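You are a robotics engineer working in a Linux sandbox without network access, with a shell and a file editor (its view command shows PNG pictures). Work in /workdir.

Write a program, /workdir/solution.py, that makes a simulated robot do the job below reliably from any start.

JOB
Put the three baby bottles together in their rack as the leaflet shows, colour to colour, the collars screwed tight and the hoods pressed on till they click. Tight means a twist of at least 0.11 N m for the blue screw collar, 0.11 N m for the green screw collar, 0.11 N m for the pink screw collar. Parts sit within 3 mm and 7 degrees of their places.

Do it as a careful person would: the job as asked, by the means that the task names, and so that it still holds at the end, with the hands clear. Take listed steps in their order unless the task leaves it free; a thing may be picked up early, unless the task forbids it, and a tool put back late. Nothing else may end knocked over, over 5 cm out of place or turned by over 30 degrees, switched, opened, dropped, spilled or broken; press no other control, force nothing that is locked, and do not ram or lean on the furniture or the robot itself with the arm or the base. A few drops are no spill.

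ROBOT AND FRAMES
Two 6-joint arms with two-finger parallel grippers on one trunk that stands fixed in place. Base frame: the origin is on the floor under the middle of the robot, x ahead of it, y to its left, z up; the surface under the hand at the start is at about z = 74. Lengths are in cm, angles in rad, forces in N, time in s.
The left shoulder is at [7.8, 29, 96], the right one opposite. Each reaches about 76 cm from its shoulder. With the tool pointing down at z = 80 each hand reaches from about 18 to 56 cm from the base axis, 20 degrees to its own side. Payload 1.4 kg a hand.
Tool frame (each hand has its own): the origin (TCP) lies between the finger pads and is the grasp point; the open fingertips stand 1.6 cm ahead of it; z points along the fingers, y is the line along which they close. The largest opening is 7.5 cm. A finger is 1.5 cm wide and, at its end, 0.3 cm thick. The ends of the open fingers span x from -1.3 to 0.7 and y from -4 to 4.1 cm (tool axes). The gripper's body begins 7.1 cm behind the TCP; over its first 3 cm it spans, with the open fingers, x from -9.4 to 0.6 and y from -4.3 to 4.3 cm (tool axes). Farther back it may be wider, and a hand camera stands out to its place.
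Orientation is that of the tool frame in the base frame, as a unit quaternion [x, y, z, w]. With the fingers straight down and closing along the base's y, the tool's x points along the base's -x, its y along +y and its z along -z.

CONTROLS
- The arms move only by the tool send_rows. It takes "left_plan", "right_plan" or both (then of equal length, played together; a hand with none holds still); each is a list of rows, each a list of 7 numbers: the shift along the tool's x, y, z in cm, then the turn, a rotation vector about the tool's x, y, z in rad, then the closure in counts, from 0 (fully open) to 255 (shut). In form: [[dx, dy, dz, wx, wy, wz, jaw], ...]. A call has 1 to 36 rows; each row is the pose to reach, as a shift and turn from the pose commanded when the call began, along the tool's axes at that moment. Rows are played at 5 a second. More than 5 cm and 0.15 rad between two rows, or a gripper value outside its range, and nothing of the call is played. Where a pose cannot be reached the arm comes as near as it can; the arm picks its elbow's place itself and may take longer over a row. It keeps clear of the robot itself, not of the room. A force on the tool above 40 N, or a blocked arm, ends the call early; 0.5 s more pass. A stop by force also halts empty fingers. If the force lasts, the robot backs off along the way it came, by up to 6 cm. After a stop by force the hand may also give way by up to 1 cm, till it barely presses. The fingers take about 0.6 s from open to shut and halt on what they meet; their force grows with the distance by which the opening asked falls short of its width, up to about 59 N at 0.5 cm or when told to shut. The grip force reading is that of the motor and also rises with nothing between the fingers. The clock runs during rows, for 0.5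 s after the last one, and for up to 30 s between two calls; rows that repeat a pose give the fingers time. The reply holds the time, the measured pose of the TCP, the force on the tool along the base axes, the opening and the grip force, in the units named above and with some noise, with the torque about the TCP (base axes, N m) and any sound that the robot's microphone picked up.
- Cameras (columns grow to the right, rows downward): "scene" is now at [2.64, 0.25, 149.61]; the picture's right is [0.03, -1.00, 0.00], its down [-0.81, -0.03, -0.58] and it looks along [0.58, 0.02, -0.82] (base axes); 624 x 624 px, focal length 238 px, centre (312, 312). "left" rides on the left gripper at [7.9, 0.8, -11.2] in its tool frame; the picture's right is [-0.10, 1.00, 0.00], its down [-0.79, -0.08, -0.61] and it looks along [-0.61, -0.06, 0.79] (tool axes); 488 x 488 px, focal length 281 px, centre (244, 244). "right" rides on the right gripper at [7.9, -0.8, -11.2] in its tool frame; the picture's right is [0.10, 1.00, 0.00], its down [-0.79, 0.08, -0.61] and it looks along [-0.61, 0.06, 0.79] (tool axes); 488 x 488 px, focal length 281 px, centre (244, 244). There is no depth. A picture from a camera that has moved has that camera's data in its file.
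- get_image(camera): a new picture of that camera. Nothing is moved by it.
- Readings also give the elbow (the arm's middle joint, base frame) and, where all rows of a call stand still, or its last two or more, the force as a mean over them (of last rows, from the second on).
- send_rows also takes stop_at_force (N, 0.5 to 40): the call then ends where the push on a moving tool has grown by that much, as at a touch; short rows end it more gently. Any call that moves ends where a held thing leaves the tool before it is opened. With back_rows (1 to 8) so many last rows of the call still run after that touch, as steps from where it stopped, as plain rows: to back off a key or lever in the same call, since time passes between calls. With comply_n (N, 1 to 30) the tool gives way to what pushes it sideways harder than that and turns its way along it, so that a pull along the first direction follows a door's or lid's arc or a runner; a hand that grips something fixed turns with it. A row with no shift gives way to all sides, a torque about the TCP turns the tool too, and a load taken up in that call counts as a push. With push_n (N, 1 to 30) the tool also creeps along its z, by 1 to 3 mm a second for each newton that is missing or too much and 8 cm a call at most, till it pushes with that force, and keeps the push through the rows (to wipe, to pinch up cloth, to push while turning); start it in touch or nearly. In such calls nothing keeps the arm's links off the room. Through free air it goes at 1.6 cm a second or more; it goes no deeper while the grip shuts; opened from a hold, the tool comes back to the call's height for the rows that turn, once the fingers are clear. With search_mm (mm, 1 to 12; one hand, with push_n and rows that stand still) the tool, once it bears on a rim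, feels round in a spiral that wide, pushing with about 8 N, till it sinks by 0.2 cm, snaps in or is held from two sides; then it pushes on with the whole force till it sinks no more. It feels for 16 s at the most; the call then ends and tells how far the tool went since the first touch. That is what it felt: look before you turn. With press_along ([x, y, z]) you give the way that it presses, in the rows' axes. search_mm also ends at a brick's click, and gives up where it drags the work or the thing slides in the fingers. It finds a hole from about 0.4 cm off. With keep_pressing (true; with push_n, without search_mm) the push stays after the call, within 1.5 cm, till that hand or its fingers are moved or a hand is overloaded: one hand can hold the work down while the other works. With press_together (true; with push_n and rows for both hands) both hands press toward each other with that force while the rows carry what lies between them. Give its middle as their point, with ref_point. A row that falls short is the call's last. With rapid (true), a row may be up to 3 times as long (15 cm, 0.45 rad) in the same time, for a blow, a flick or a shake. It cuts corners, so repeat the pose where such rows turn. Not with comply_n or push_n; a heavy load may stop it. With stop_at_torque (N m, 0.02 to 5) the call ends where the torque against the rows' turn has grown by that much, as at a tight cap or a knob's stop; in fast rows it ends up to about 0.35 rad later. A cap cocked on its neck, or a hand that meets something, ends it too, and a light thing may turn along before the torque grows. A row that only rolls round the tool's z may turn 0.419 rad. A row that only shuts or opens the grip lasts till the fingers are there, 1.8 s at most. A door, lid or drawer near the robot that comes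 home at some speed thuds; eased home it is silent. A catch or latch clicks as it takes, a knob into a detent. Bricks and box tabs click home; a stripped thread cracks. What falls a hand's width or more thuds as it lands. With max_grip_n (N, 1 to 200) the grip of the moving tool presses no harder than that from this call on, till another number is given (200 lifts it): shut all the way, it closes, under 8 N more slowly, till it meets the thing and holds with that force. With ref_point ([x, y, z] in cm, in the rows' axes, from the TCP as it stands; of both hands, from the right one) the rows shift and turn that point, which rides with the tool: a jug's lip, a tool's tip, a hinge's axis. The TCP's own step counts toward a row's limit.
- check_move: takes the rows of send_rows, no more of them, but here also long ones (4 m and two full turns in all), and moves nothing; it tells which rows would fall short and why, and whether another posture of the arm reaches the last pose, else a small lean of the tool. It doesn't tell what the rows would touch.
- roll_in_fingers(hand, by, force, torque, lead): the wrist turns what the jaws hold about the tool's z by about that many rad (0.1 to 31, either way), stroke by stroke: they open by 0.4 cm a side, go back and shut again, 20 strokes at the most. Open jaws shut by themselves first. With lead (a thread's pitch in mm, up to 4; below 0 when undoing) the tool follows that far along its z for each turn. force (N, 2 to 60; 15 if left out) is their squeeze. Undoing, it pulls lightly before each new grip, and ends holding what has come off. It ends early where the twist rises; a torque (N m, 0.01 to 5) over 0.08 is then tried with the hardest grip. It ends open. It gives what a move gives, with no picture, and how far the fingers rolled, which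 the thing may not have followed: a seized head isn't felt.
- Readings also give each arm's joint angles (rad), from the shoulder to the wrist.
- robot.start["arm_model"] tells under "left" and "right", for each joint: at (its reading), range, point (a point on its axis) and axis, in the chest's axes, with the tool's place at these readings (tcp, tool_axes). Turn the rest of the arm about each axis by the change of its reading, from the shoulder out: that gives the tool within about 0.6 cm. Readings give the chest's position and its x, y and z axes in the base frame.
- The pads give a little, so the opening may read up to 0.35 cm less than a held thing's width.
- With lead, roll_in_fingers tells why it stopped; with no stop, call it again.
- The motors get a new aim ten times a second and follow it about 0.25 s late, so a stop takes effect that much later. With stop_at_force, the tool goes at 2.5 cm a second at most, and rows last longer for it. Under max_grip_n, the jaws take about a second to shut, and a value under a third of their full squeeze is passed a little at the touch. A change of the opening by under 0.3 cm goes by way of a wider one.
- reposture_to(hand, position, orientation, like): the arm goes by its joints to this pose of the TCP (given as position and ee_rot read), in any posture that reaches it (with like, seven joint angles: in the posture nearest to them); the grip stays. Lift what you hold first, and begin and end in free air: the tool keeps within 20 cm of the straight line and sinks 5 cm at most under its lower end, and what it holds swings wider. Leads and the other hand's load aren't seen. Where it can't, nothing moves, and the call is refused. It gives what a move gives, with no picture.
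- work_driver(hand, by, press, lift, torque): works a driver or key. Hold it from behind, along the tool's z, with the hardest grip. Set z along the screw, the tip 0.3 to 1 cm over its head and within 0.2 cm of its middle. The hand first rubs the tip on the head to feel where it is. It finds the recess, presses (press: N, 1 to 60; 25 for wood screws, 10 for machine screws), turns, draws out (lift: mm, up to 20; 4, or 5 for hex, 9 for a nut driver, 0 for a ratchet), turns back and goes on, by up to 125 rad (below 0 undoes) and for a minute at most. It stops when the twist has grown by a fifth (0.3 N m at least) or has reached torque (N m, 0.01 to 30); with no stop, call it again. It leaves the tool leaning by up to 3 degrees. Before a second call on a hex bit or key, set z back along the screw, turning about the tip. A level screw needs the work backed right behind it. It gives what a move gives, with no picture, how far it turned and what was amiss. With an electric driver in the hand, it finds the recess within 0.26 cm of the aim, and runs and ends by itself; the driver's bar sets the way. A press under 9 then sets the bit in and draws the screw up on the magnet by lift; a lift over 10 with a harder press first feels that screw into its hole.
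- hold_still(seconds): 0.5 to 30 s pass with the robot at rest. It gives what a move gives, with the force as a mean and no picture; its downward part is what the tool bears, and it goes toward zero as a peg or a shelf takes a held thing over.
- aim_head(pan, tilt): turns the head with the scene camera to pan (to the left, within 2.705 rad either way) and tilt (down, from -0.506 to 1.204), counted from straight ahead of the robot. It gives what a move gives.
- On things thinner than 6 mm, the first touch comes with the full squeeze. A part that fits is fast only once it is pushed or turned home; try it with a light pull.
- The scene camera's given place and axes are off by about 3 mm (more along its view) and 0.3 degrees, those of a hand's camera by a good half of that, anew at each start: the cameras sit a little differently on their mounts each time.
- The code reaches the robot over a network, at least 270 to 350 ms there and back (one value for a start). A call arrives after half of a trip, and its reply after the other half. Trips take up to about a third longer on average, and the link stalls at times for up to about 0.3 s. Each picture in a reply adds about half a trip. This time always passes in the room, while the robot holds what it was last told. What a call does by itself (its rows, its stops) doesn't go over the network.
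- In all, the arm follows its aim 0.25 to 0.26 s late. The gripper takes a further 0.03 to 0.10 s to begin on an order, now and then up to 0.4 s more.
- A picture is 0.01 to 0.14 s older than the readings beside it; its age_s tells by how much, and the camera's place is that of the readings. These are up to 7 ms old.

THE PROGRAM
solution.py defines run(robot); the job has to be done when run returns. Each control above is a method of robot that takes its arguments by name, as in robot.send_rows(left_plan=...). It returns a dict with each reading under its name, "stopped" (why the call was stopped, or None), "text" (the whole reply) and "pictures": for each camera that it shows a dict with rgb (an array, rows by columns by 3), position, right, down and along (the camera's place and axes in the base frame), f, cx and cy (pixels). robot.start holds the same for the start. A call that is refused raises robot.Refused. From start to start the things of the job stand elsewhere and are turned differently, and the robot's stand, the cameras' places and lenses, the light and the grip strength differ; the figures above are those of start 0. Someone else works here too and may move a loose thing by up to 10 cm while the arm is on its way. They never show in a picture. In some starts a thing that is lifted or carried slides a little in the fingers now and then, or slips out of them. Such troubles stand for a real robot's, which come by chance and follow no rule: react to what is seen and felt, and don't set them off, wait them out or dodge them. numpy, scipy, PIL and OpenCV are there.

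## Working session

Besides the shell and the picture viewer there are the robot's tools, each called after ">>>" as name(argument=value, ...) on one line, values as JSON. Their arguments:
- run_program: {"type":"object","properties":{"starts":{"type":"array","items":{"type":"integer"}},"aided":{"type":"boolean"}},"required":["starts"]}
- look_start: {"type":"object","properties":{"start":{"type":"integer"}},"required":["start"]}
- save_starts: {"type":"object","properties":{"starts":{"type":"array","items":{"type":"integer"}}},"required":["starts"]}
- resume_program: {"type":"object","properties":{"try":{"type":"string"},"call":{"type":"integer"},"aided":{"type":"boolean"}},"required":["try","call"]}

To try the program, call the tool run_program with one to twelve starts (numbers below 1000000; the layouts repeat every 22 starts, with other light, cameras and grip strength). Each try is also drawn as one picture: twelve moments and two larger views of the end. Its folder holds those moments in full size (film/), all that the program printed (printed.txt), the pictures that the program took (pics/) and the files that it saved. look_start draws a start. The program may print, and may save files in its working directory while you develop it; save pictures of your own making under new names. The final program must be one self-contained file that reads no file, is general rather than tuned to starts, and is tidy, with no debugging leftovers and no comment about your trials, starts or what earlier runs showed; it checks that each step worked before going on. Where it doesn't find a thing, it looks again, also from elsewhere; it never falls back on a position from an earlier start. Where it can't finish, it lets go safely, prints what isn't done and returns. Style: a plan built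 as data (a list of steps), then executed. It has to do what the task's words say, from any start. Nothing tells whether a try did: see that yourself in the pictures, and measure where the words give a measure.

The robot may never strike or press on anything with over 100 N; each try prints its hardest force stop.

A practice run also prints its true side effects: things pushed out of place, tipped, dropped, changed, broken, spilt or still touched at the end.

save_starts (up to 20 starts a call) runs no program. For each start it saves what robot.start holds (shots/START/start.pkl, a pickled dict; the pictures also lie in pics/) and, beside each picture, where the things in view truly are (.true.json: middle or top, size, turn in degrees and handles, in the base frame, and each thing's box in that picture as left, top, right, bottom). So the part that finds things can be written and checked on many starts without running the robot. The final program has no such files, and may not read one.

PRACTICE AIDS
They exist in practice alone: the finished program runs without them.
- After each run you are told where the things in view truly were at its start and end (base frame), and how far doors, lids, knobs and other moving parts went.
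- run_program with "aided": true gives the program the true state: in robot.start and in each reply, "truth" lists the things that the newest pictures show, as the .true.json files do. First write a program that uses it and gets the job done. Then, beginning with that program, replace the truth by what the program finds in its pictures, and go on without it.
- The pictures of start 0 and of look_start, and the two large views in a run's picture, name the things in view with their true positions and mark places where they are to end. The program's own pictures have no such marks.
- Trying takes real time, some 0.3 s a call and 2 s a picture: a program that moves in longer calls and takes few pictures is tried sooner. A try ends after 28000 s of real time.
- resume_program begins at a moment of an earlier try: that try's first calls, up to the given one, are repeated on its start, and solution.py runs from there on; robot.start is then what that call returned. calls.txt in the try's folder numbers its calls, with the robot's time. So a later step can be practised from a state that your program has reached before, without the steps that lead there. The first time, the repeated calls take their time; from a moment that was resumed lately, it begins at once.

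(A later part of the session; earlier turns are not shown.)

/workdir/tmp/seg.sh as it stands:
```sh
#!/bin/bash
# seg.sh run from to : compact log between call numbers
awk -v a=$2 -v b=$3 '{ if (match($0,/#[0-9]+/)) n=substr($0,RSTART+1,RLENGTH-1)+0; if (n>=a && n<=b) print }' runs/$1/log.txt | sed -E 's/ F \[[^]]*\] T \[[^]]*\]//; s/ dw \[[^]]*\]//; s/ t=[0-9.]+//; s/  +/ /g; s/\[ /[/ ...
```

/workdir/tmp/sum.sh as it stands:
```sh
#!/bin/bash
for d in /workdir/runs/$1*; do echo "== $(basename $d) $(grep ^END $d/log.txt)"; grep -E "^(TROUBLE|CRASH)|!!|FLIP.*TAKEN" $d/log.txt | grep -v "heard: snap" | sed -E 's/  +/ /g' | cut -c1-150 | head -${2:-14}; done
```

>>> run_program(starts=[22,24,27,50,29,55,34,63], aided=true)

```text
start 22: the program ran to its end; ended at 2265 s after 1183 calls; force stops 0; side effects: bb valve2 is still touched; picture: runs/034_start22/film.png
truly, at the start (base frame, cm): blue baby bottle middle [49.2, 46.8, 78.9], turned -101.0 degrees; vent tube middle [47.9, 34.0, 76.1], turned 148.0 degrees; vent insert middle [42.9, 20.3, 75.7], turned 146.0 degrees; bottle teat middle [45.8, -20.5, 77.1], turned -33.0 degrees; green baby bottle middle [76.5, 29.5, 78.9], turned -33.0 degrees; vent tube middle [36.0, 36.6, 76.0], turned 159.0 degrees; vent insert middle [35.5, 19.9, 75.7], turned 39.0 degrees; bottle teat middle [36.2, -40.1, 77.1], turned 78.0 degrees; pink baby bottle middle [37.7, -3.5, 78.9], turned -147.0 degrees; vent tube middle [33.4, 42.5, 75.3], turned 111.0 degrees; vent insert middle [53.8, 26.1, 75.7], turned 56.0 degrees; bottle teat middle [62.0, -7.3, 76.3], turned 125.0 degrees; blue screw collar middle [45.6, -51.4, 75.3], turned 6.0 degrees; blue teat hood middle [45.3, -41.1, 77.2], turned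 -123.0 degrees; green screw collar middle [46.6, -31.8, 76.1], turned 138.0 degrees; green teat hood middle [62.2, -35.2, 77.2], turned -79.0 degrees
truly, at the end (base frame, cm): blue baby bottle middle [51.4, 7.1, 79.7], turned -9.0 degrees; vent tube middle [51.4, 7.0, 81.3], turned -171.0 degrees; bottle teat middle [45.8, -20.5, 77.1], turned -33.0 degrees; green baby bottle middle [53.3, -0.6, 79.5], turned -44.0 degrees; vent tube middle [51.2, -11.5, 81.3], turned -169.0 degrees; bottle teat middle [36.2, -40.1, 77.1], turned 78.0 degrees; pink baby bottle middle [51.2, -11.4, 79.7], turned -168.0 degrees; vent tube middle [33.6, 42.5, 75.3], turned 112.0 degrees; blue screw collar middle [51.4, 7.1, 84.8], turned -145.0 degrees; blue teat hood middle [51.4, 7.1, 87.8], turned -72.0 degrees; green screw collar middle [46.6, -31.8, 76.1], turned 138.0 degrees; green teat hood middle [62.2, -35.2, 77.2], turned -79.0 degrees; pink screw collar middle [39.2, -12.4, 75.3], turned 66.0 degrees; pink teat hood middle [74.5, -55.2, 76.4], turned -82.0 degrees; bottle board middle [46.8, 27.3, 76.4], turned -89.0 degrees
secure tube (None): the tube is not where it was
seat bottle (blue): the left arm was stopped: out of reach
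seat tube (green): the tube is not where it was
seat insert (green): the insert is not where it was
seat insert (green): the insert is not where it was
seat insert (pink): no insert was found for the pink bottle
seat insert (pink): no insert was found for the pink bottle
seat insert (green): no insert was found for the green bottle
seat insert (green): no insert was found for the green bottle
seat insert (pink): no insert was found for the pink bottle
seat insert (pink): no insert was found for the pink bottle
seat insert (green): no insert was found for the green bottle
seat insert (green): no insert was found for the green bottle
seat insert (pink): no insert was found for the pink bottle
seat insert (pink): no insert was found for the pink bottle
not done: seat insert (green)
not done: seat insert (pink)
not done: seat teat (green)
not done: seat teat (pink)
not done: seat collar (green)
not done: seat collar (pink)
not done: screw collar (green)
not done: screw collar (pink)
not done: seat hood (green)
not done: seat hood (pink)
not done: press hood (green)
not done: press hood (pink)

start 24: the program ran to its end; ended at 1866 s after 1096 calls; force stops 0; side effects: none; picture: runs/034_start24/film.png
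truly, at the start (base frame, cm): blue baby bottle middle [33.5, 28.1, 79.7], turned -83.0 degrees; vent tube middle [40.3, 9.0, 75.3], turned -8.0 degrees; vent insert middle [38.2, -8.8, 74.9], turned 93.0 degrees; bottle teat middle [32.9, -1.2, 76.3], turned -36.0 degrees; green baby bottle middle [44.1, 22.9, 79.7], turned 26.0 degrees; vent tube middle [35.6, 37.3, 75.9], turned -81.0 degrees; vent insert middle [59.7, 48.9, 74.9], turned 147.0 degrees; bottle teat middle [36.8, -15.4, 76.3], turned 115.0 degrees; pink baby bottle middle [55.3, 36.5, 79.7], turned -159.0 degrees; vent tube middle [60.2, 27.5, 76.1], turned 23.0 degrees; vent insert middle [50.6, 20.3, 75.7], turned -75.0 degrees; bottle teat middle [74.4, -44.9, 76.3], turned -144.0 degrees; blue screw collar middle [49.5, -31.6, 76.1], turned 52.0 degrees; blue teat hood middle [47.7, -22.7, 77.2], turned -73.0 degrees; green screw collar middle [42.1, -30.2, 76.1], turned 2.0 degrees; pink screw collar middle [39.5, -43.8, 76.1], turned -165.0 degrees
truly, at the end (base frame, cm): blue baby bottle middle [51.6, 7.2, 79.7], turned 58.0 degrees; vent tube middle [51.7, 7.1, 81.3], turned -126.0 degrees; green baby bottle middle [51.5, -2.0, 79.7], turned -154.0 degrees; vent tube middle [51.5, -2.0, 81.3], turned -46.0 degrees; bottle teat middle [51.5, -2.0, 87.1], turned -44.0 degrees; pink baby bottle middle [51.4, -11.2, 79.7], turned -68.0 degrees; vent tube middle [51.4, -11.2, 81.3], turned -150.0 degrees; blue screw collar middle [51.6, 7.2, 84.8], turned -110.0 degrees; blue teat hood middle [51.6, 7.2, 87.8], turned -39.0 degrees; green screw collar middle [51.5, -2.0, 84.8], turned -140.0 degrees; green teat hood middle [80.6, -35.2, 76.4], turned 81.0 degrees; pink screw collar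 middle [51.4, -11.2, 84.8], turned 15.0 degrees; pink teat hood middle [51.4, -11.2, 87.8], turned 95.0 degrees
seat teat (green): the teat does not go into its seat
seat collar (pink): the pink collar does not go into its seat
seat collar (pink): the pink collar does not go into its seat
seat hood (green): no grip takes the green hood to its seat
seat hood (green): no grip takes the green hood to its seat
seat hood (green): the way is out of reach
seat hood (green): the way is out of reach
seat hood (green): the way is out of reach
seat hood (green): the fingers missed the green hood
not done: seat hood (green)
not done: press hood (green)

start 27: the program ran to its end; ended at 1437 s after 808 calls; force stops 0; side effects: none; picture: runs/034_start27/film.png
truly, at the start (base frame, cm): blue baby bottle middle [78.3, 26.2, 78.9], turned 21.0 degrees; vent tube middle [65.5, 38.0, 75.3], turned -4.0 degrees; vent insert middle [43.2, -5.3, 74.9], turned -65.0 degrees; bottle teat middle [32.7, -51.8, 76.7], turned -96.0 degrees; green baby bottle middle [59.9, 45.5, 78.9], turned 74.0 degrees; vent tube middle [38.4, 9.7, 75.7], turned -52.0 degrees; vent insert middle [31.2, 16.6, 74.9], turned -35.0 degrees; bottle teat middle [45.0, -27.3, 77.1], turned 149.0 degrees; pink baby bottle middle [47.5, 49.3, 78.9], turned 110.0 degrees; vent tube middle [55.1, 11.5, 75.7], turned 127.0 degrees; vent insert middle [44.3, 14.3, 75.7], turned -45.0 degrees; bottle teat middle [31.5, -37.1, 76.8], turned 69.0 degrees; blue screw collar middle [46.5, -36.4, 76.1], turned 21.0 degrees; blue teat hood middle [53.0, -51.9, 76.8], turned -105.0 degrees; green screw collar middle [57.6, -39.3, 76.1], turned 176.0 degrees; green teat hood middle [74.4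, -54.1, 76.4], turned -105.0 degrees
truly, at the end (base frame, cm): blue baby bottle middle [51.5, 2.0, 79.7], turned -109.0 degrees; vent tube middle [51.5, -16.3, 81.3], turned -115.0 degrees; green baby bottle middle [51.4, -7.1, 79.7], turned -177.0 degrees; vent tube middle [51.5, 2.1, 81.3], turned -81.0 degrees; bottle teat middle [51.5, -7.1, 87.1], turned -13.0 degrees; pink baby bottle middle [51.5, -16.3, 79.7], turned -149.0 degrees; vent tube middle [51.5, -7.1, 81.3], turned -103.0 degrees; blue screw collar middle [51.5, 2.0, 84.8], turned -73.0 degrees; blue teat hood middle [51.5, 2.0, 87.8], turned 3.0 degrees; green screw collar middle [51.4, -7.1, 84.8], turned 23.0 degrees; green teat hood middle [74.4, -54.1, 76.4], turned -105.0 degrees; pink screw collar middle [51.5, -16.3, 84.8], turned -15.0 degrees; pink teat hood middle [51.5, -16.3, 87.8], turned -59.0 degrees
seat hood (green): the way is out of reach
seat hood (green): the way is out of reach
seat hood (green): the way is out of reach
seat hood (green): the way is out of reach
seat hood (green): the way is out of reach
seat hood (green): the way is out of reach
not done: seat hood (green)
not done: press hood (green)

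start 50: the program ran to its end; ended at 1333 s after 717 calls; force stops 0; side effects: none; picture: runs/034_start50/film.png
truly, at the start (base frame, cm): blue baby bottle middle [28.9, -0.3, 78.9], turned 140.0 degrees; vent tube middle [21.6, 25.0, 75.7], turned 132.0 degrees; vent insert middle [21.2, 35.5, 74.9], turned 146.0 degrees; bottle teat middle [42.8, -33.1, 77.1], turned 59.0 degrees; green baby bottle middle [49.8, 24.7, 79.7], turned 145.0 degrees; vent tube middle [26.1, 42.1, 75.7], turned -172.0 degrees; vent insert middle [34.8, 24.3, 75.7], turned -77.0 degrees; bottle teat middle [42.9, -40.6, 77.1], turned 152.0 degrees; pink baby bottle middle [32.1, 35.4, 79.7], turned 86.0 degrees; vent tube middle [35.4, 9.7, 75.3], turned -13.0 degrees; bottle teat middle [50.9, -8.1, 76.3], turned 89.0 degrees; blue screw collar middle [68.7, -42.3, 75.3], turned -5.0 degrees; blue teat hood middle [57.5, -32.4, 76.4], turned -46.0 degrees; green screw collar middle [30.9, -31.8, 76.1], turned 23.0 degrees; green teat hood middle [52.1, -48.0, 76.4], turned -87.0 degrees; pink screw collar middle [31.2, -10.5, 75.3], turned 105.0 degrees
truly, at the end (base frame, cm): blue baby bottle middle [41.1, 6.9, 79.7], turned -65.0 degrees; vent tube middle [41.1, 7.0, 81.3], turned -107.0 degrees; green baby bottle middle [41.0, -2.2, 79.7], turned -92.0 degrees; vent tube middle [41.1, -2.2, 81.3], turned -158.0 degrees; pink baby bottle middle [41.1, -11.5, 79.7], turned 170.0 degrees; vent tube middle [41.1, -11.4, 81.3], turned -165.0 degrees; blue screw collar middle [41.1, 6.9, 84.8], turned -164.0 degrees; blue teat hood middle [41.1, 6.9, 87.8], turned 5.0 degrees; green screw collar middle [41.0, -2.2, 84.8], turned -140.0 degrees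; green teat hood middle [41.0, -2.2, 87.8], turned -23.0 degrees; pink screw collar middle [41.1, -11.5, 84.8], turned 180.0 degrees; pink teat hood middle [41.1, -11.5, 87.8], turned 11.0 degrees; teat board middle [38.4, -32.7, 74.4], turned -90.0 degrees; bottle board middle [38.4, 28.3, 76.4], turned -90.0 degrees

start 29: the program ran to its end; ended at 1829 s after 1018 calls; force stops 0; side effects: none; picture: runs/034_start29/film.png
truly, at the start (base frame, cm): blue baby bottle middle [46.8, 35.3, 79.7], turned -40.0 degrees; vent tube middle [59.4, 14.8, 75.7], turned 12.0 degrees; vent insert middle [31.5, -1.2, 74.9], turned -134.0 degrees; bottle teat middle [38.2, -5.5, 76.3], turned -87.0 degrees; green baby bottle middle [71.6, 36.4, 76.5], turned -85.0 degrees; vent tube middle [34.0, 22.7, 75.7], turned 139.0 degrees; vent insert middle [62.3, 44.6, 74.9], turned 82.0 degrees; pink baby bottle middle [52.4, 18.0, 79.7], turned 157.0 degrees; vent tube middle [37.3, 3.5, 75.3], turned 165.0 degrees; vent insert middle [43.9, 16.3, 75.7], turned -34.0 degrees; bottle teat middle [36.8, -12.7, 76.3], turned -11.0 degrees; blue screw collar middle [45.4, -45.8, 75.9], turned 6.0 degrees; green screw collar middle [78.7, -45.1, 75.3], turned -97.0 degrees; green teat hood middle [38.6, -30.2, 77.2], turned 151.0 degrees; pink screw collar middle [34.5, -19.7, 75.8], turned -51.0 degrees; pink teat hood middle [31.3, -39.0, 76.8], turned 40.0 degrees
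truly, at the end (base frame, cm): blue baby bottle middle [51.3, 7.0, 79.7], turned 98.0 degrees; vent tube middle [51.3, -2.3, 81.3], turned 65.0 degrees; green baby bottle middle [51.4, -2.3, 79.7], turned -10.0 degrees; vent tube middle [51.3, 7.1, 81.3], turned -138.0 degrees; bottle teat middle [68.7, -56.6, 76.3], turned 19.0 degrees; pink baby bottle middle [51.2, -11.4, 79.7], turned 102.0 degrees; vent tube middle [29.2, -0.4, 74.4], turned 104.0 degrees; bottle teat middle [51.2, -2.4, 87.1], turned -9.0 degrees; blue screw collar middle [51.3, 7.0, 84.8], turned -43.0 degrees; blue teat hood middle [51.3, 7.0, 87.8], turned -160.0 degrees; green screw collar middle [78.7, -45.1, 75.3], turned -97.0 degrees; green teat hood middle [38.6, -30.2, 77.2], turned 151.0 degrees; pink screw collar middle [34.5, -19.7, 75.8], turned -51.0 degrees; pink teat hood middle [31.3, -39.0, 76.8], turned 40.0 degrees
seat tube (pink): the tube is not where it was
seat tube (pink): no tube was found for the pink bottle
seat tube (pink): no tube was found for the pink bottle
seat tube (pink): no tube was found for the pink bottle
seat tube (pink): no tube was found for the pink bottle
seat tube (pink): no tube was found for the pink bottle
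seat insert (green): the fingers missed the insert
seat insert (green): the fingers missed the insert
seat insert (green): the fingers missed the insert
seat insert (green): the fingers missed the insert
seat insert (green): the insert is not where it was
seat teat (blue): the teat does not go into its seat
seat collar (green): no grip takes the green collar to its seat
seat collar (green): no grip takes the green collar to its seat
seat collar (green): no grip takes the green collar to its seat
seat collar (green): no grip takes the green collar to its seat
seat collar (green): no grip takes the green collar to its seat
seat collar (green): no grip takes the green collar to its seat
not done: seat tube (pink)
not done: seat insert (pink)
not done: seat teat (pink)
not done: seat collar (pink)
not done: seat collar (green)
not done: screw collar (green)
not done: screw collar (pink)
not done: seat hood (green)
not done: seat hood (pink)
not done: press hood (green)
not done: press hood (pink)

start 55: the program ran to its end; ended at 1592 s after 814 calls; force stops 0; side effects: none; picture: runs/034_start55/film.png
truly, at the start (base frame, cm): blue baby bottle middle [67.0, 19.2, 76.5], turned -93.0 degrees; vent tube middle [58.9, 34.5, 75.3], turned -88.0 degrees; vent insert middle [50.6, 27.8, 75.7], turned 120.0 degrees; bottle teat middle [36.5, -44.1, 77.1], turned -137.0 degrees; green baby bottle middle [58.1, -3.4, 78.9], turned -114.0 degrees; vent tube middle [32.4, -11.1, 75.3], turned 105.0 degrees; vent insert middle [28.9, 35.1, 74.9], turned 169.0 degrees; bottle teat middle [45.8, -59.3, 76.3], turned -92.0 degrees; pink baby bottle middle [50.8, 10.5, 79.7], turned 100.0 degrees; vent tube middle [33.8, 22.2, 76.1], turned -126.0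 degrees; vent insert middle [57.4, 13.1, 75.7], turned 118.0 degrees; bottle teat middle [45.6, -48.0, 77.1], turned 104.0 degrees; blue screw collar middle [35.9, -33.1, 76.1], turned -1.0 degrees; blue teat hood middle [34.7, -19.7, 76.4], turned -169.0 degrees; green screw collar middle [54.8, -63.5, 75.3], turned 33.0 degrees; green teat hood middle [37.2, -58.6, 76.4], turned 106.0 degrees
truly, at the end (base frame, cm): blue baby bottle middle [46.3, -2.9, 79.7], turned -13.0 degrees; vent tube middle [46.2, -12.2, 81.3], turned 116.0 degrees; vent insert middle [46.1, -12.2, 85.8], turned 77.0 degrees; bottle teat middle [36.5, -44.1, 77.1], turned -137.0 degrees; green baby bottle middle [46.2, -12.1, 79.7], turned -114.0 degrees; vent tube middle [46.3, -21.4, 81.3], turned 89.0 degrees; vent insert middle [67.0, 13.4, 74.9], turned 99.0 degrees; bottle teat middle [46.2, -2.9, 87.1], turned -156.0 degrees; pink baby bottle middle [46.3, -21.3, 79.7], turned 65.0 degrees; vent tube middle [46.2, -2.9, 81.3], turned 136.0 degrees; bottle teat middle [45.6, -48.0, 77.1], turned 104.0 degrees; blue screw collar middle [46.3, -2.9, 84.8], turned -88.0 degrees; blue teat hood middle [46.3, -2.9, 87.8], turned -154.0 degrees; green screw collar middle [54.8, -63.5, 75.3], turned 33.0 degrees; green teat hood middle [37.2, -58.6, 76.4], turned 106.0 degrees; pink screw collar middle [59.6, -45.6, 75.9], turned 56.0 degrees
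seat insert (pink): the insert does not get to its seat
seat insert (pink): no grip takes the insert to its seat
seat insert (pink): no grip takes the insert to its seat
seat insert (pink): no grip takes the insert to its seat
seat insert (pink): no grip takes the insert to its seat
seat insert (pink): no grip takes the insert to its seat
seat teat (green): no teat was found for the green bottle
seat teat (green): no teat was found for the green bottle
seat teat (green): no teat was found for the green bottle
seat teat (green): no teat was found for the green bottle
seat teat (green): no teat was found for the green bottle
seat teat (green): no grip takes the teat to its seat
not done: seat insert (pink)
not done: seat teat (pink)
not done: seat teat (green)
not done: seat collar (green)
not done: seat collar (pink)
not done: screw collar (green)
not done: screw collar (pink)
not done: seat hood (green)
not done: seat hood (pink)
not done: press hood (green)
not done: press hood (pink)

start 34: the program ran to its end; ended at 1378 s after 734 calls; force stops 0; side effects: none; picture: runs/034_start34/film.png
truly, at the start (base frame, cm): blue baby bottle middle [71.4, 20.9, 76.5], turned -92.0 degrees; vent tube middle [42.4, -8.1, 75.3], turned 176.0 degrees; vent insert middle [33.5, -2.1, 74.9], turned -10.0 degrees; green baby bottle middle [67.1, 34.9, 78.9], turned 76.0 degrees; vent tube middle [44.6, 7.9, 76.1], turned -48.0 degrees; vent insert middle [37.6, -9.8, 74.9], turned -7.0 degrees; bottle teat middle [34.9, -39.6, 77.1], turned 77.0 degrees; pink baby bottle middle [47.5, 39.7, 78.9], turned -179.0 degrees; vent tube middle [68.3, 9.7, 75.3], turned -172.0 degrees; vent insert middle [39.4, -26.6, 74.9], turned -99.0 degrees; bottle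 teat middle [32.8, -58.4, 76.8], turned 77.0 degrees; blue screw collar middle [58.5, -42.9, 76.1], turned -85.0 degrees; blue teat hood middle [57.0, -55.2, 77.2], turned 169.0 degrees; green screw collar middle [40.9, -50.5, 76.1], turned -73.0 degrees; green teat hood middle [64.2, -64.2, 76.4], turned 58.0 degrees; pink screw collar middle [48.7, -54.5, 76.1], turned 176.0 degrees
truly, at the end (base frame, cm): blue baby bottle middle [51.4, -7.9, 79.7], turned 126.0 degrees; vent tube middle [51.3, -8.0, 81.3], turned -109.0 degrees; vent insert middle [51.3, -17.1, 85.8], turned 99.0 degrees; green baby bottle middle [51.4, -17.1, 79.7], turned -166.0 degrees; vent tube middle [51.4, -17.1, 81.3], turned -171.0 degrees; vent insert middle [51.4, -7.9, 85.8], turned 133.0 degrees; pink baby bottle middle [51.2, -26.4, 79.7], turned -98.0 degrees; vent tube middle [51.1, -26.4, 81.3], turned -64.0 degrees; blue screw collar middle [51.4, -7.9, 84.8], turned 99.0 degrees; blue teat hood middle [51.4, -7.9, 87.8], turned -145.0 degrees; green screw collar middle [51.4, -17.1, 84.8], turned 113.0 degrees; green teat hood middle [51.4, -17.1, 87.8], turned 89.0 degrees; pink screw collar middle [51.2, -26.4, 84.8], turned 1.0 degrees; pink teat hood middle [51.2, -26.4, 87.8], turned 110.0 degrees

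start 63: the program ran to its end; ended at 1842 s after 1058 calls; force stops 0; side effects: none; picture: runs/034_start63/film.png
truly, at the start (base frame, cm): blue baby bottle middle [40.2, 12.3, 78.9], turned 145.0 degrees; vent tube middle [39.3, 6.4, 75.3], turned 15.0 degrees; vent insert middle [61.4, 12.8, 74.9], turned -46.0 degrees; bottle teat middle [59.7, -4.6, 76.3], turned -10.0 degrees; green baby bottle middle [54.4, 43.6, 79.7], turned 24.0 degrees; vent tube middle [33.5, 42.2, 75.7], turned -37.0 degrees; vent insert middle [42.8, 19.8, 74.9], turned 76.0 degrees; bottle teat middle [37.4, -9.4, 76.3], turned -110.0 degrees; pink baby bottle middle [52.1, 52.4, 78.9], turned -30.0 degrees; vent tube middle [48.3, 20.4, 76.1], turned 168.0 degrees; bottle teat middle [61.1, 3.5, 76.3], turned -32.0 degrees; blue screw collar middle [56.1, -37.8, 76.1], turned -115.0 degrees; blue teat hood middle [79.2, -38.6, 76.4], turned 152.0 degrees; green screw collar middle [34.6, -19.6, 76.1], turned -42.0 degrees; green teat hood middle [48.4, -18.0, 77.2], turned -30.0 degrees; pink screw collar middle [45.4, -41.9, 75.7], turned 137.0 degrees
truly, at the end (base frame, cm): blue baby bottle middle [51.7, 12.0, 79.7], turned -111.0 degrees; vent tube middle [51.5, 2.6, 81.3], turned -84.0 degrees; green baby bottle middle [51.5, 2.7, 79.7], turned -164.0 degrees; vent tube middle [51.8, 12.0, 81.3], turned 128.0 degrees; pink baby bottle middle [51.4, -6.4, 79.7], turned 61.0 degrees; vent tube middle [51.4, -6.3, 81.3], turned -126.0 degrees; blue screw collar middle [51.7, 12.0, 84.8], turned 28.0 degrees; blue teat hood middle [51.7, 12.0, 87.8], turned -157.0 degrees; green screw collar middle [51.5, 2.7, 84.8], turned -162.0 degrees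; green teat hood middle [51.5, 2.7, 87.8], turned -5.0 degrees; pink screw collar middle [51.4, -6.4, 84.8], turned 42.0 degrees; pink teat hood middle [51.4, -6.4, 87.8], turned -14.0 degrees
seat teat (blue): the teat does not go into its seat
screw collar (blue): the blue collar does not come tight
seat hood (blue): the way is out of reach
```

```bash
cd /workdir; bash tmp/sum.sh 034
```

```text
== 034_start22 END t=2264.6 cpu=268 MB 447
TROUBLE secure tube None the tube is not where it was
 #36 t=89.8 !! left hand out of reach, approached as far as the arm can: row 4 (row 4: the arm would meet the robot's body; short by 0.6 cm and 0.14 r
TROUBLE seat bottle blue the left arm was stopped: out of reach
TROUBLE seat tube green the tube is not where it was
 #479 t=870.7 !! heard: thud
TROUBLE seat insert green the insert is not where it was
 #557 t=1023.1 !! heard: thud
 #558 t=1025.0 !! heard: thud, thud
 second guess FLIP insert 0.59 -> 0.73 TAKEN
TROUBLE seat insert green the insert is not where it was
TROUBLE seat insert pink no insert was found for the pink bottle
TROUBLE seat insert pink no insert was found for the pink bottle
TROUBLE seat insert green no insert was found for the green bottle
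TROUBLE seat insert green no insert was found for the green bottle
== 034_start24 END t=1865.5 cpu=157 MB 443
TROUBLE seat teat green the teat does not go into its seat
TROUBLE seat collar pink the pink collar does not go into its seat
TROUBLE seat collar pink the pink collar does not go into its seat
TROUBLE seat hood green no grip takes the green hood to its seat
TROUBLE seat hood green no grip takes the green hood to its seat
TROUBLE seat hood green the way is out of reach
TROUBLE seat hood green the way is out of reach
TROUBLE seat hood green the way is out of reach
TROUBLE seat hood green the fingers missed the green hood
== 034_start27 END t=1436.7 cpu=118 MB 323
TROUBLE seat hood green the way is out of reach
TROUBLE seat hood green the way is out of reach
TROUBLE seat hood green the way is out of reach
TROUBLE seat hood green the way is out of reach
TROUBLE seat hood green the way is out of reach
TROUBLE seat hood green the way is out of reach
== 034_start29 END t=1829.3 cpu=216 MB 420
TROUBLE seat tube pink the tube is not where it was
TROUBLE seat tube pink no tube was found for the pink bottle
TROUBLE seat tube pink no tube was found for the pink bottle
TROUBLE seat tube pink no tube was found for the pink bottle
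TROUBLE seat tube pink no tube was found for the pink bottle
TROUBLE seat tube pink no tube was found for the pink bottle
TROUBLE seat insert green the fingers missed the insert
TROUBLE seat insert green the fingers missed the insert
TROUBLE seat insert green the fingers missed the insert
 #548 t=1040.6 !! heard: thud
TROUBLE seat insert green the fingers missed the insert
TROUBLE seat insert green the insert is not where it was
TROUBLE seat teat blue the teat does not go into its seat
TROUBLE seat collar green no grip takes the green collar to its seat
== 034_start34 END t=1377.5 cpu=104 MB 446
== 034_start50 END t=1332.5 cpu=114 MB 312
== 034_start55 END t=1592.3 cpu=254 MB 506
 second guess FLIP insert 0.65 -> 0.90 TAKEN
 second guess FLIP insert 0.62 -> 0.89 TAKEN
 second guess FLIP insert 0.72 -> 0.94 TAKEN
 second guess FLIP insert 0.58 -> 0.89 TAKEN
 second guess FLIP insert 0.67 -> 1.00 TAKEN
 second guess FLIP insert 0.52 -> 0.85 TAKEN
 second guess FLIP insert 0.68 -> 0.91 TAKEN
 second guess FLIP insert 0.58 -> 0.82 TAKEN
 second guess FLIP insert 0.71 -> 0.94 TAKEN
 second guess FLIP insert 0.57 -> 0.83 TAKEN
 second guess FLIP insert 0.70 -> 0.92 TAKEN
TROUBLE seat insert pink the insert does not get to its seat
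 second guess FLIP insert 0.57 -> 0.89 TAKEN
 second guess FLIP insert 0.50 -> 0.80 TAKEN
== 034_start63 END t=1841.8 cpu=147 MB 323
TROUBLE seat teat blue the teat does not go into its seat
TROUBLE screw collar blue the blue collar does not come tight
TROUBLE seat hood blue the way is out of reach
```

```bash
cd /workdir; cat > tmp/ov.sh <<'EOF'
#!/bin/bash
# overview of a run between call numbers
bash /workdir/tmp/seg.sh $1 $2 $3 ${4:-170} | grep -E "^(STEP|TROUBLE|PICK|SET_|FOUND)|closed|ENTER|!!|TAKEN|sits|seek" | grep -v "heard: snap"
EOF
bash tmp/ov.sh 034_start22 0 190 420 | head -70
```

```text
STEP survey #0 cpu=0
FOUND blue collar[46 -51]t0 green collar[47 -32]t0 pink collar[39 -13]t0 blue hood[45 -41]t0 green hood[62 -35]t0 pink hood[74 -55]t0 insert[43 20]t0 insert[35 20]t0 insert[54 26]t0 blue bottle[49 47]t0 green bottle[77 30]t0 pink bottle[38 -4]t0 teat[62 -7]t0 teat[46 -21]t4 teat[36 -40]t0 tube[48 34]t78 tube[36 37]t91 tube[27 29]t82 MISSING {}
STEP secure tube None #27 cpu=26
PICK tube [26.78 28.7 75.55] t82 left lean 78 w4.02 d0 final False fall 0.05 rest [33.8 28.23 75.23] t79
 seek tube r2 -> 0.12 [26.78 28.7 75.55] t82
 seek tube r13 -> 0.12 [26.78 28.7 75.55] t82
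TROUBLE secure tube None the tube is not where it was
STEP free_hands #30 cpu=31
STEP secure tube None #31 cpu=31
STEP seat bottle blue #31 cpu=31
 #36 !! left hand out of reach, approached as far as the arm can: row 4 (row 4: the arm would meet the robot's body; short by 0.6 cm and 0.14 rad)
TROUBLE seat bottle blue the left arm was stopped: out of reach
STEP free_hands #36 cpu=31
STEP seat bottle blue #37 cpu=31
PICK blue bottle [48.64 47.07 78.9] t0 left lean 18 w5.10 d0 final True fall 0.00 rest [51.09 6.99 74.8] t0
 seek blue bottle r2 -> 0.40 [48.57 47.02 78.9] t0
 #45 closed 5.0 35.6
SET_IN blue bottle [48.25 46.92 82.21] t1 left lean 18 w5.10 d0 final True fall 0.00 rest [51.02 6.98 74.8] t0
 sits True blue bottle [-0.12 0.03 1.03] t1.5 1.62
 ENTER blue bottle True
 sits True blue bottle [-0.09 -0.03 -0.05] t0.4
STEP seat bottle green #62 cpu=34
PICK green bottle [76.4 29.88 78.9] t0 left lean 63 w5.10 d0 final True fall 0.00 rest [50.99 -2.29 74.8] t0
 second guess arm 0.10 -> 0.43 TAKEN
 seek green bottle r2 -> 0.43 [75.31 29.81 78.9] t0
PICK green bottle [75.31 29.81 78.9] t0 left lean 57 w5.10 d0 final True fall 0.00 rest [50.99 -2.29 74.8] t0
 seek green bottle r2 -> 0.54 [75.7 30.01 78.9] t0
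 #71 closed 5.01 33.7
SET_IN green bottle [75.67 29.92 82.25] t1 left lean 56 w5.11 d0 final True fall 0.00 rest [50.97 -2.3 74.8] t0
 sits True green bottle [-0.02 0.1 1.5] t1.0 1.62
 ENTER green bottle True
 sits True green bottle [-0.03 0.01 0.02] t0.2
STEP seat bottle pink #89 cpu=38
PICK pink bottle [37.42 -3.8 78.9] t0 right lean 12 w5.10 d0 final True fall 0.00 rest [51.03 -11.62 74.8] t0
 seek pink bottle r2 -> 0.49 [37.4 -3.75 78.9] t0
 #98 closed 4.95 34.0
SET_IN pink bottle [37.39 -3.77 82.82] t0 right lean 12 w5.05 d0 final True fall 0.00 rest [51.03 -11.59 74.8] t0
 sits True pink bottle [-0.01 -0.09 0.94] t1.2 1.62
 ENTER pink bottle True
 sits True pink bottle [-0.06 0.01 -0.05] t0.0
STEP seat tube blue #115 cpu=41
PICK tube [47.45 34.26 76.12] t78 left lean 72 w4.02 d0 final True fall 1.00 rest [50.93 7.04 76.78] t0
 seek tube r2 -> 0.69 [47.45 34.26 76.13] t78
 #124 closed 3.77 17.3
SET_IN tube [47.61 34.22 80.39] t78 left lean 72 w3.85 d0 final True fall 1.10 rest [50.93 7.04 76.78] t0
 second guess tube 0.39 -> 0.77 TAKEN
SET_IN tube [45.99 9.47 91.22] t2 left lean 69 w3.82 d0 final True fall 0.90 rest [50.94 7.04 76.78] t0
 second guess tube 0.52 -> 0.97 TAKEN
 sits True tube [-0.12 0.04 1.54] t3.2 2.7
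 ENTER tube True
 sits True tube [0.03 0.04 -0.36] t0.3
STEP seat tube green #144 cpu=46
PICK tube [35.41 36.78 75.99] t81 left lean 66 w4.02 d0 final True fall 1.20 rest [51.03 -2.34 76.79] t0
 seek tube r2 -> 0.49 [35.46 36.76 75.99] t80
 #151 closed 3.78 17.8
SET_IN tube [35.58 36.72 80.01] t79 left lean 66 w3.87 d0 final True fall 1.30 rest [51.03 -2.34 76.79] t0
 sits True tube [-0.19 0.15 1.53] t1.8 2.7
 ENTER tube True
 second guess tube 0.47 -> 0.90 TAKEN
 sits False tube [0.04 0.12 -0.98] t6.9
PICK tube [51.06 -2.22 80.27] t7 right lean 24 w4.02 d0.6 final True fall 1.00 rest [51.03 -2.34 76.79] t0
 seek tube r2 -> 0.40 [52.03 -1.54 80.27] t7
PICK tube [52.03 -1.54 80.27] t7 right lean 24 w4.02 d0 final True fall 1.50 rest [51.02 -2.33 76.79] t0
 seek tube r2 -> 0.41 [51.74 -1.04 80.28] t7
 #178 closed 4.26 16.8
SET_IN tube [52.08 -1.38 84.69] t6 right lean 24 w3.66 d0 final True fall 1.60 rest [51.02 -2.33 76.79] t0
```

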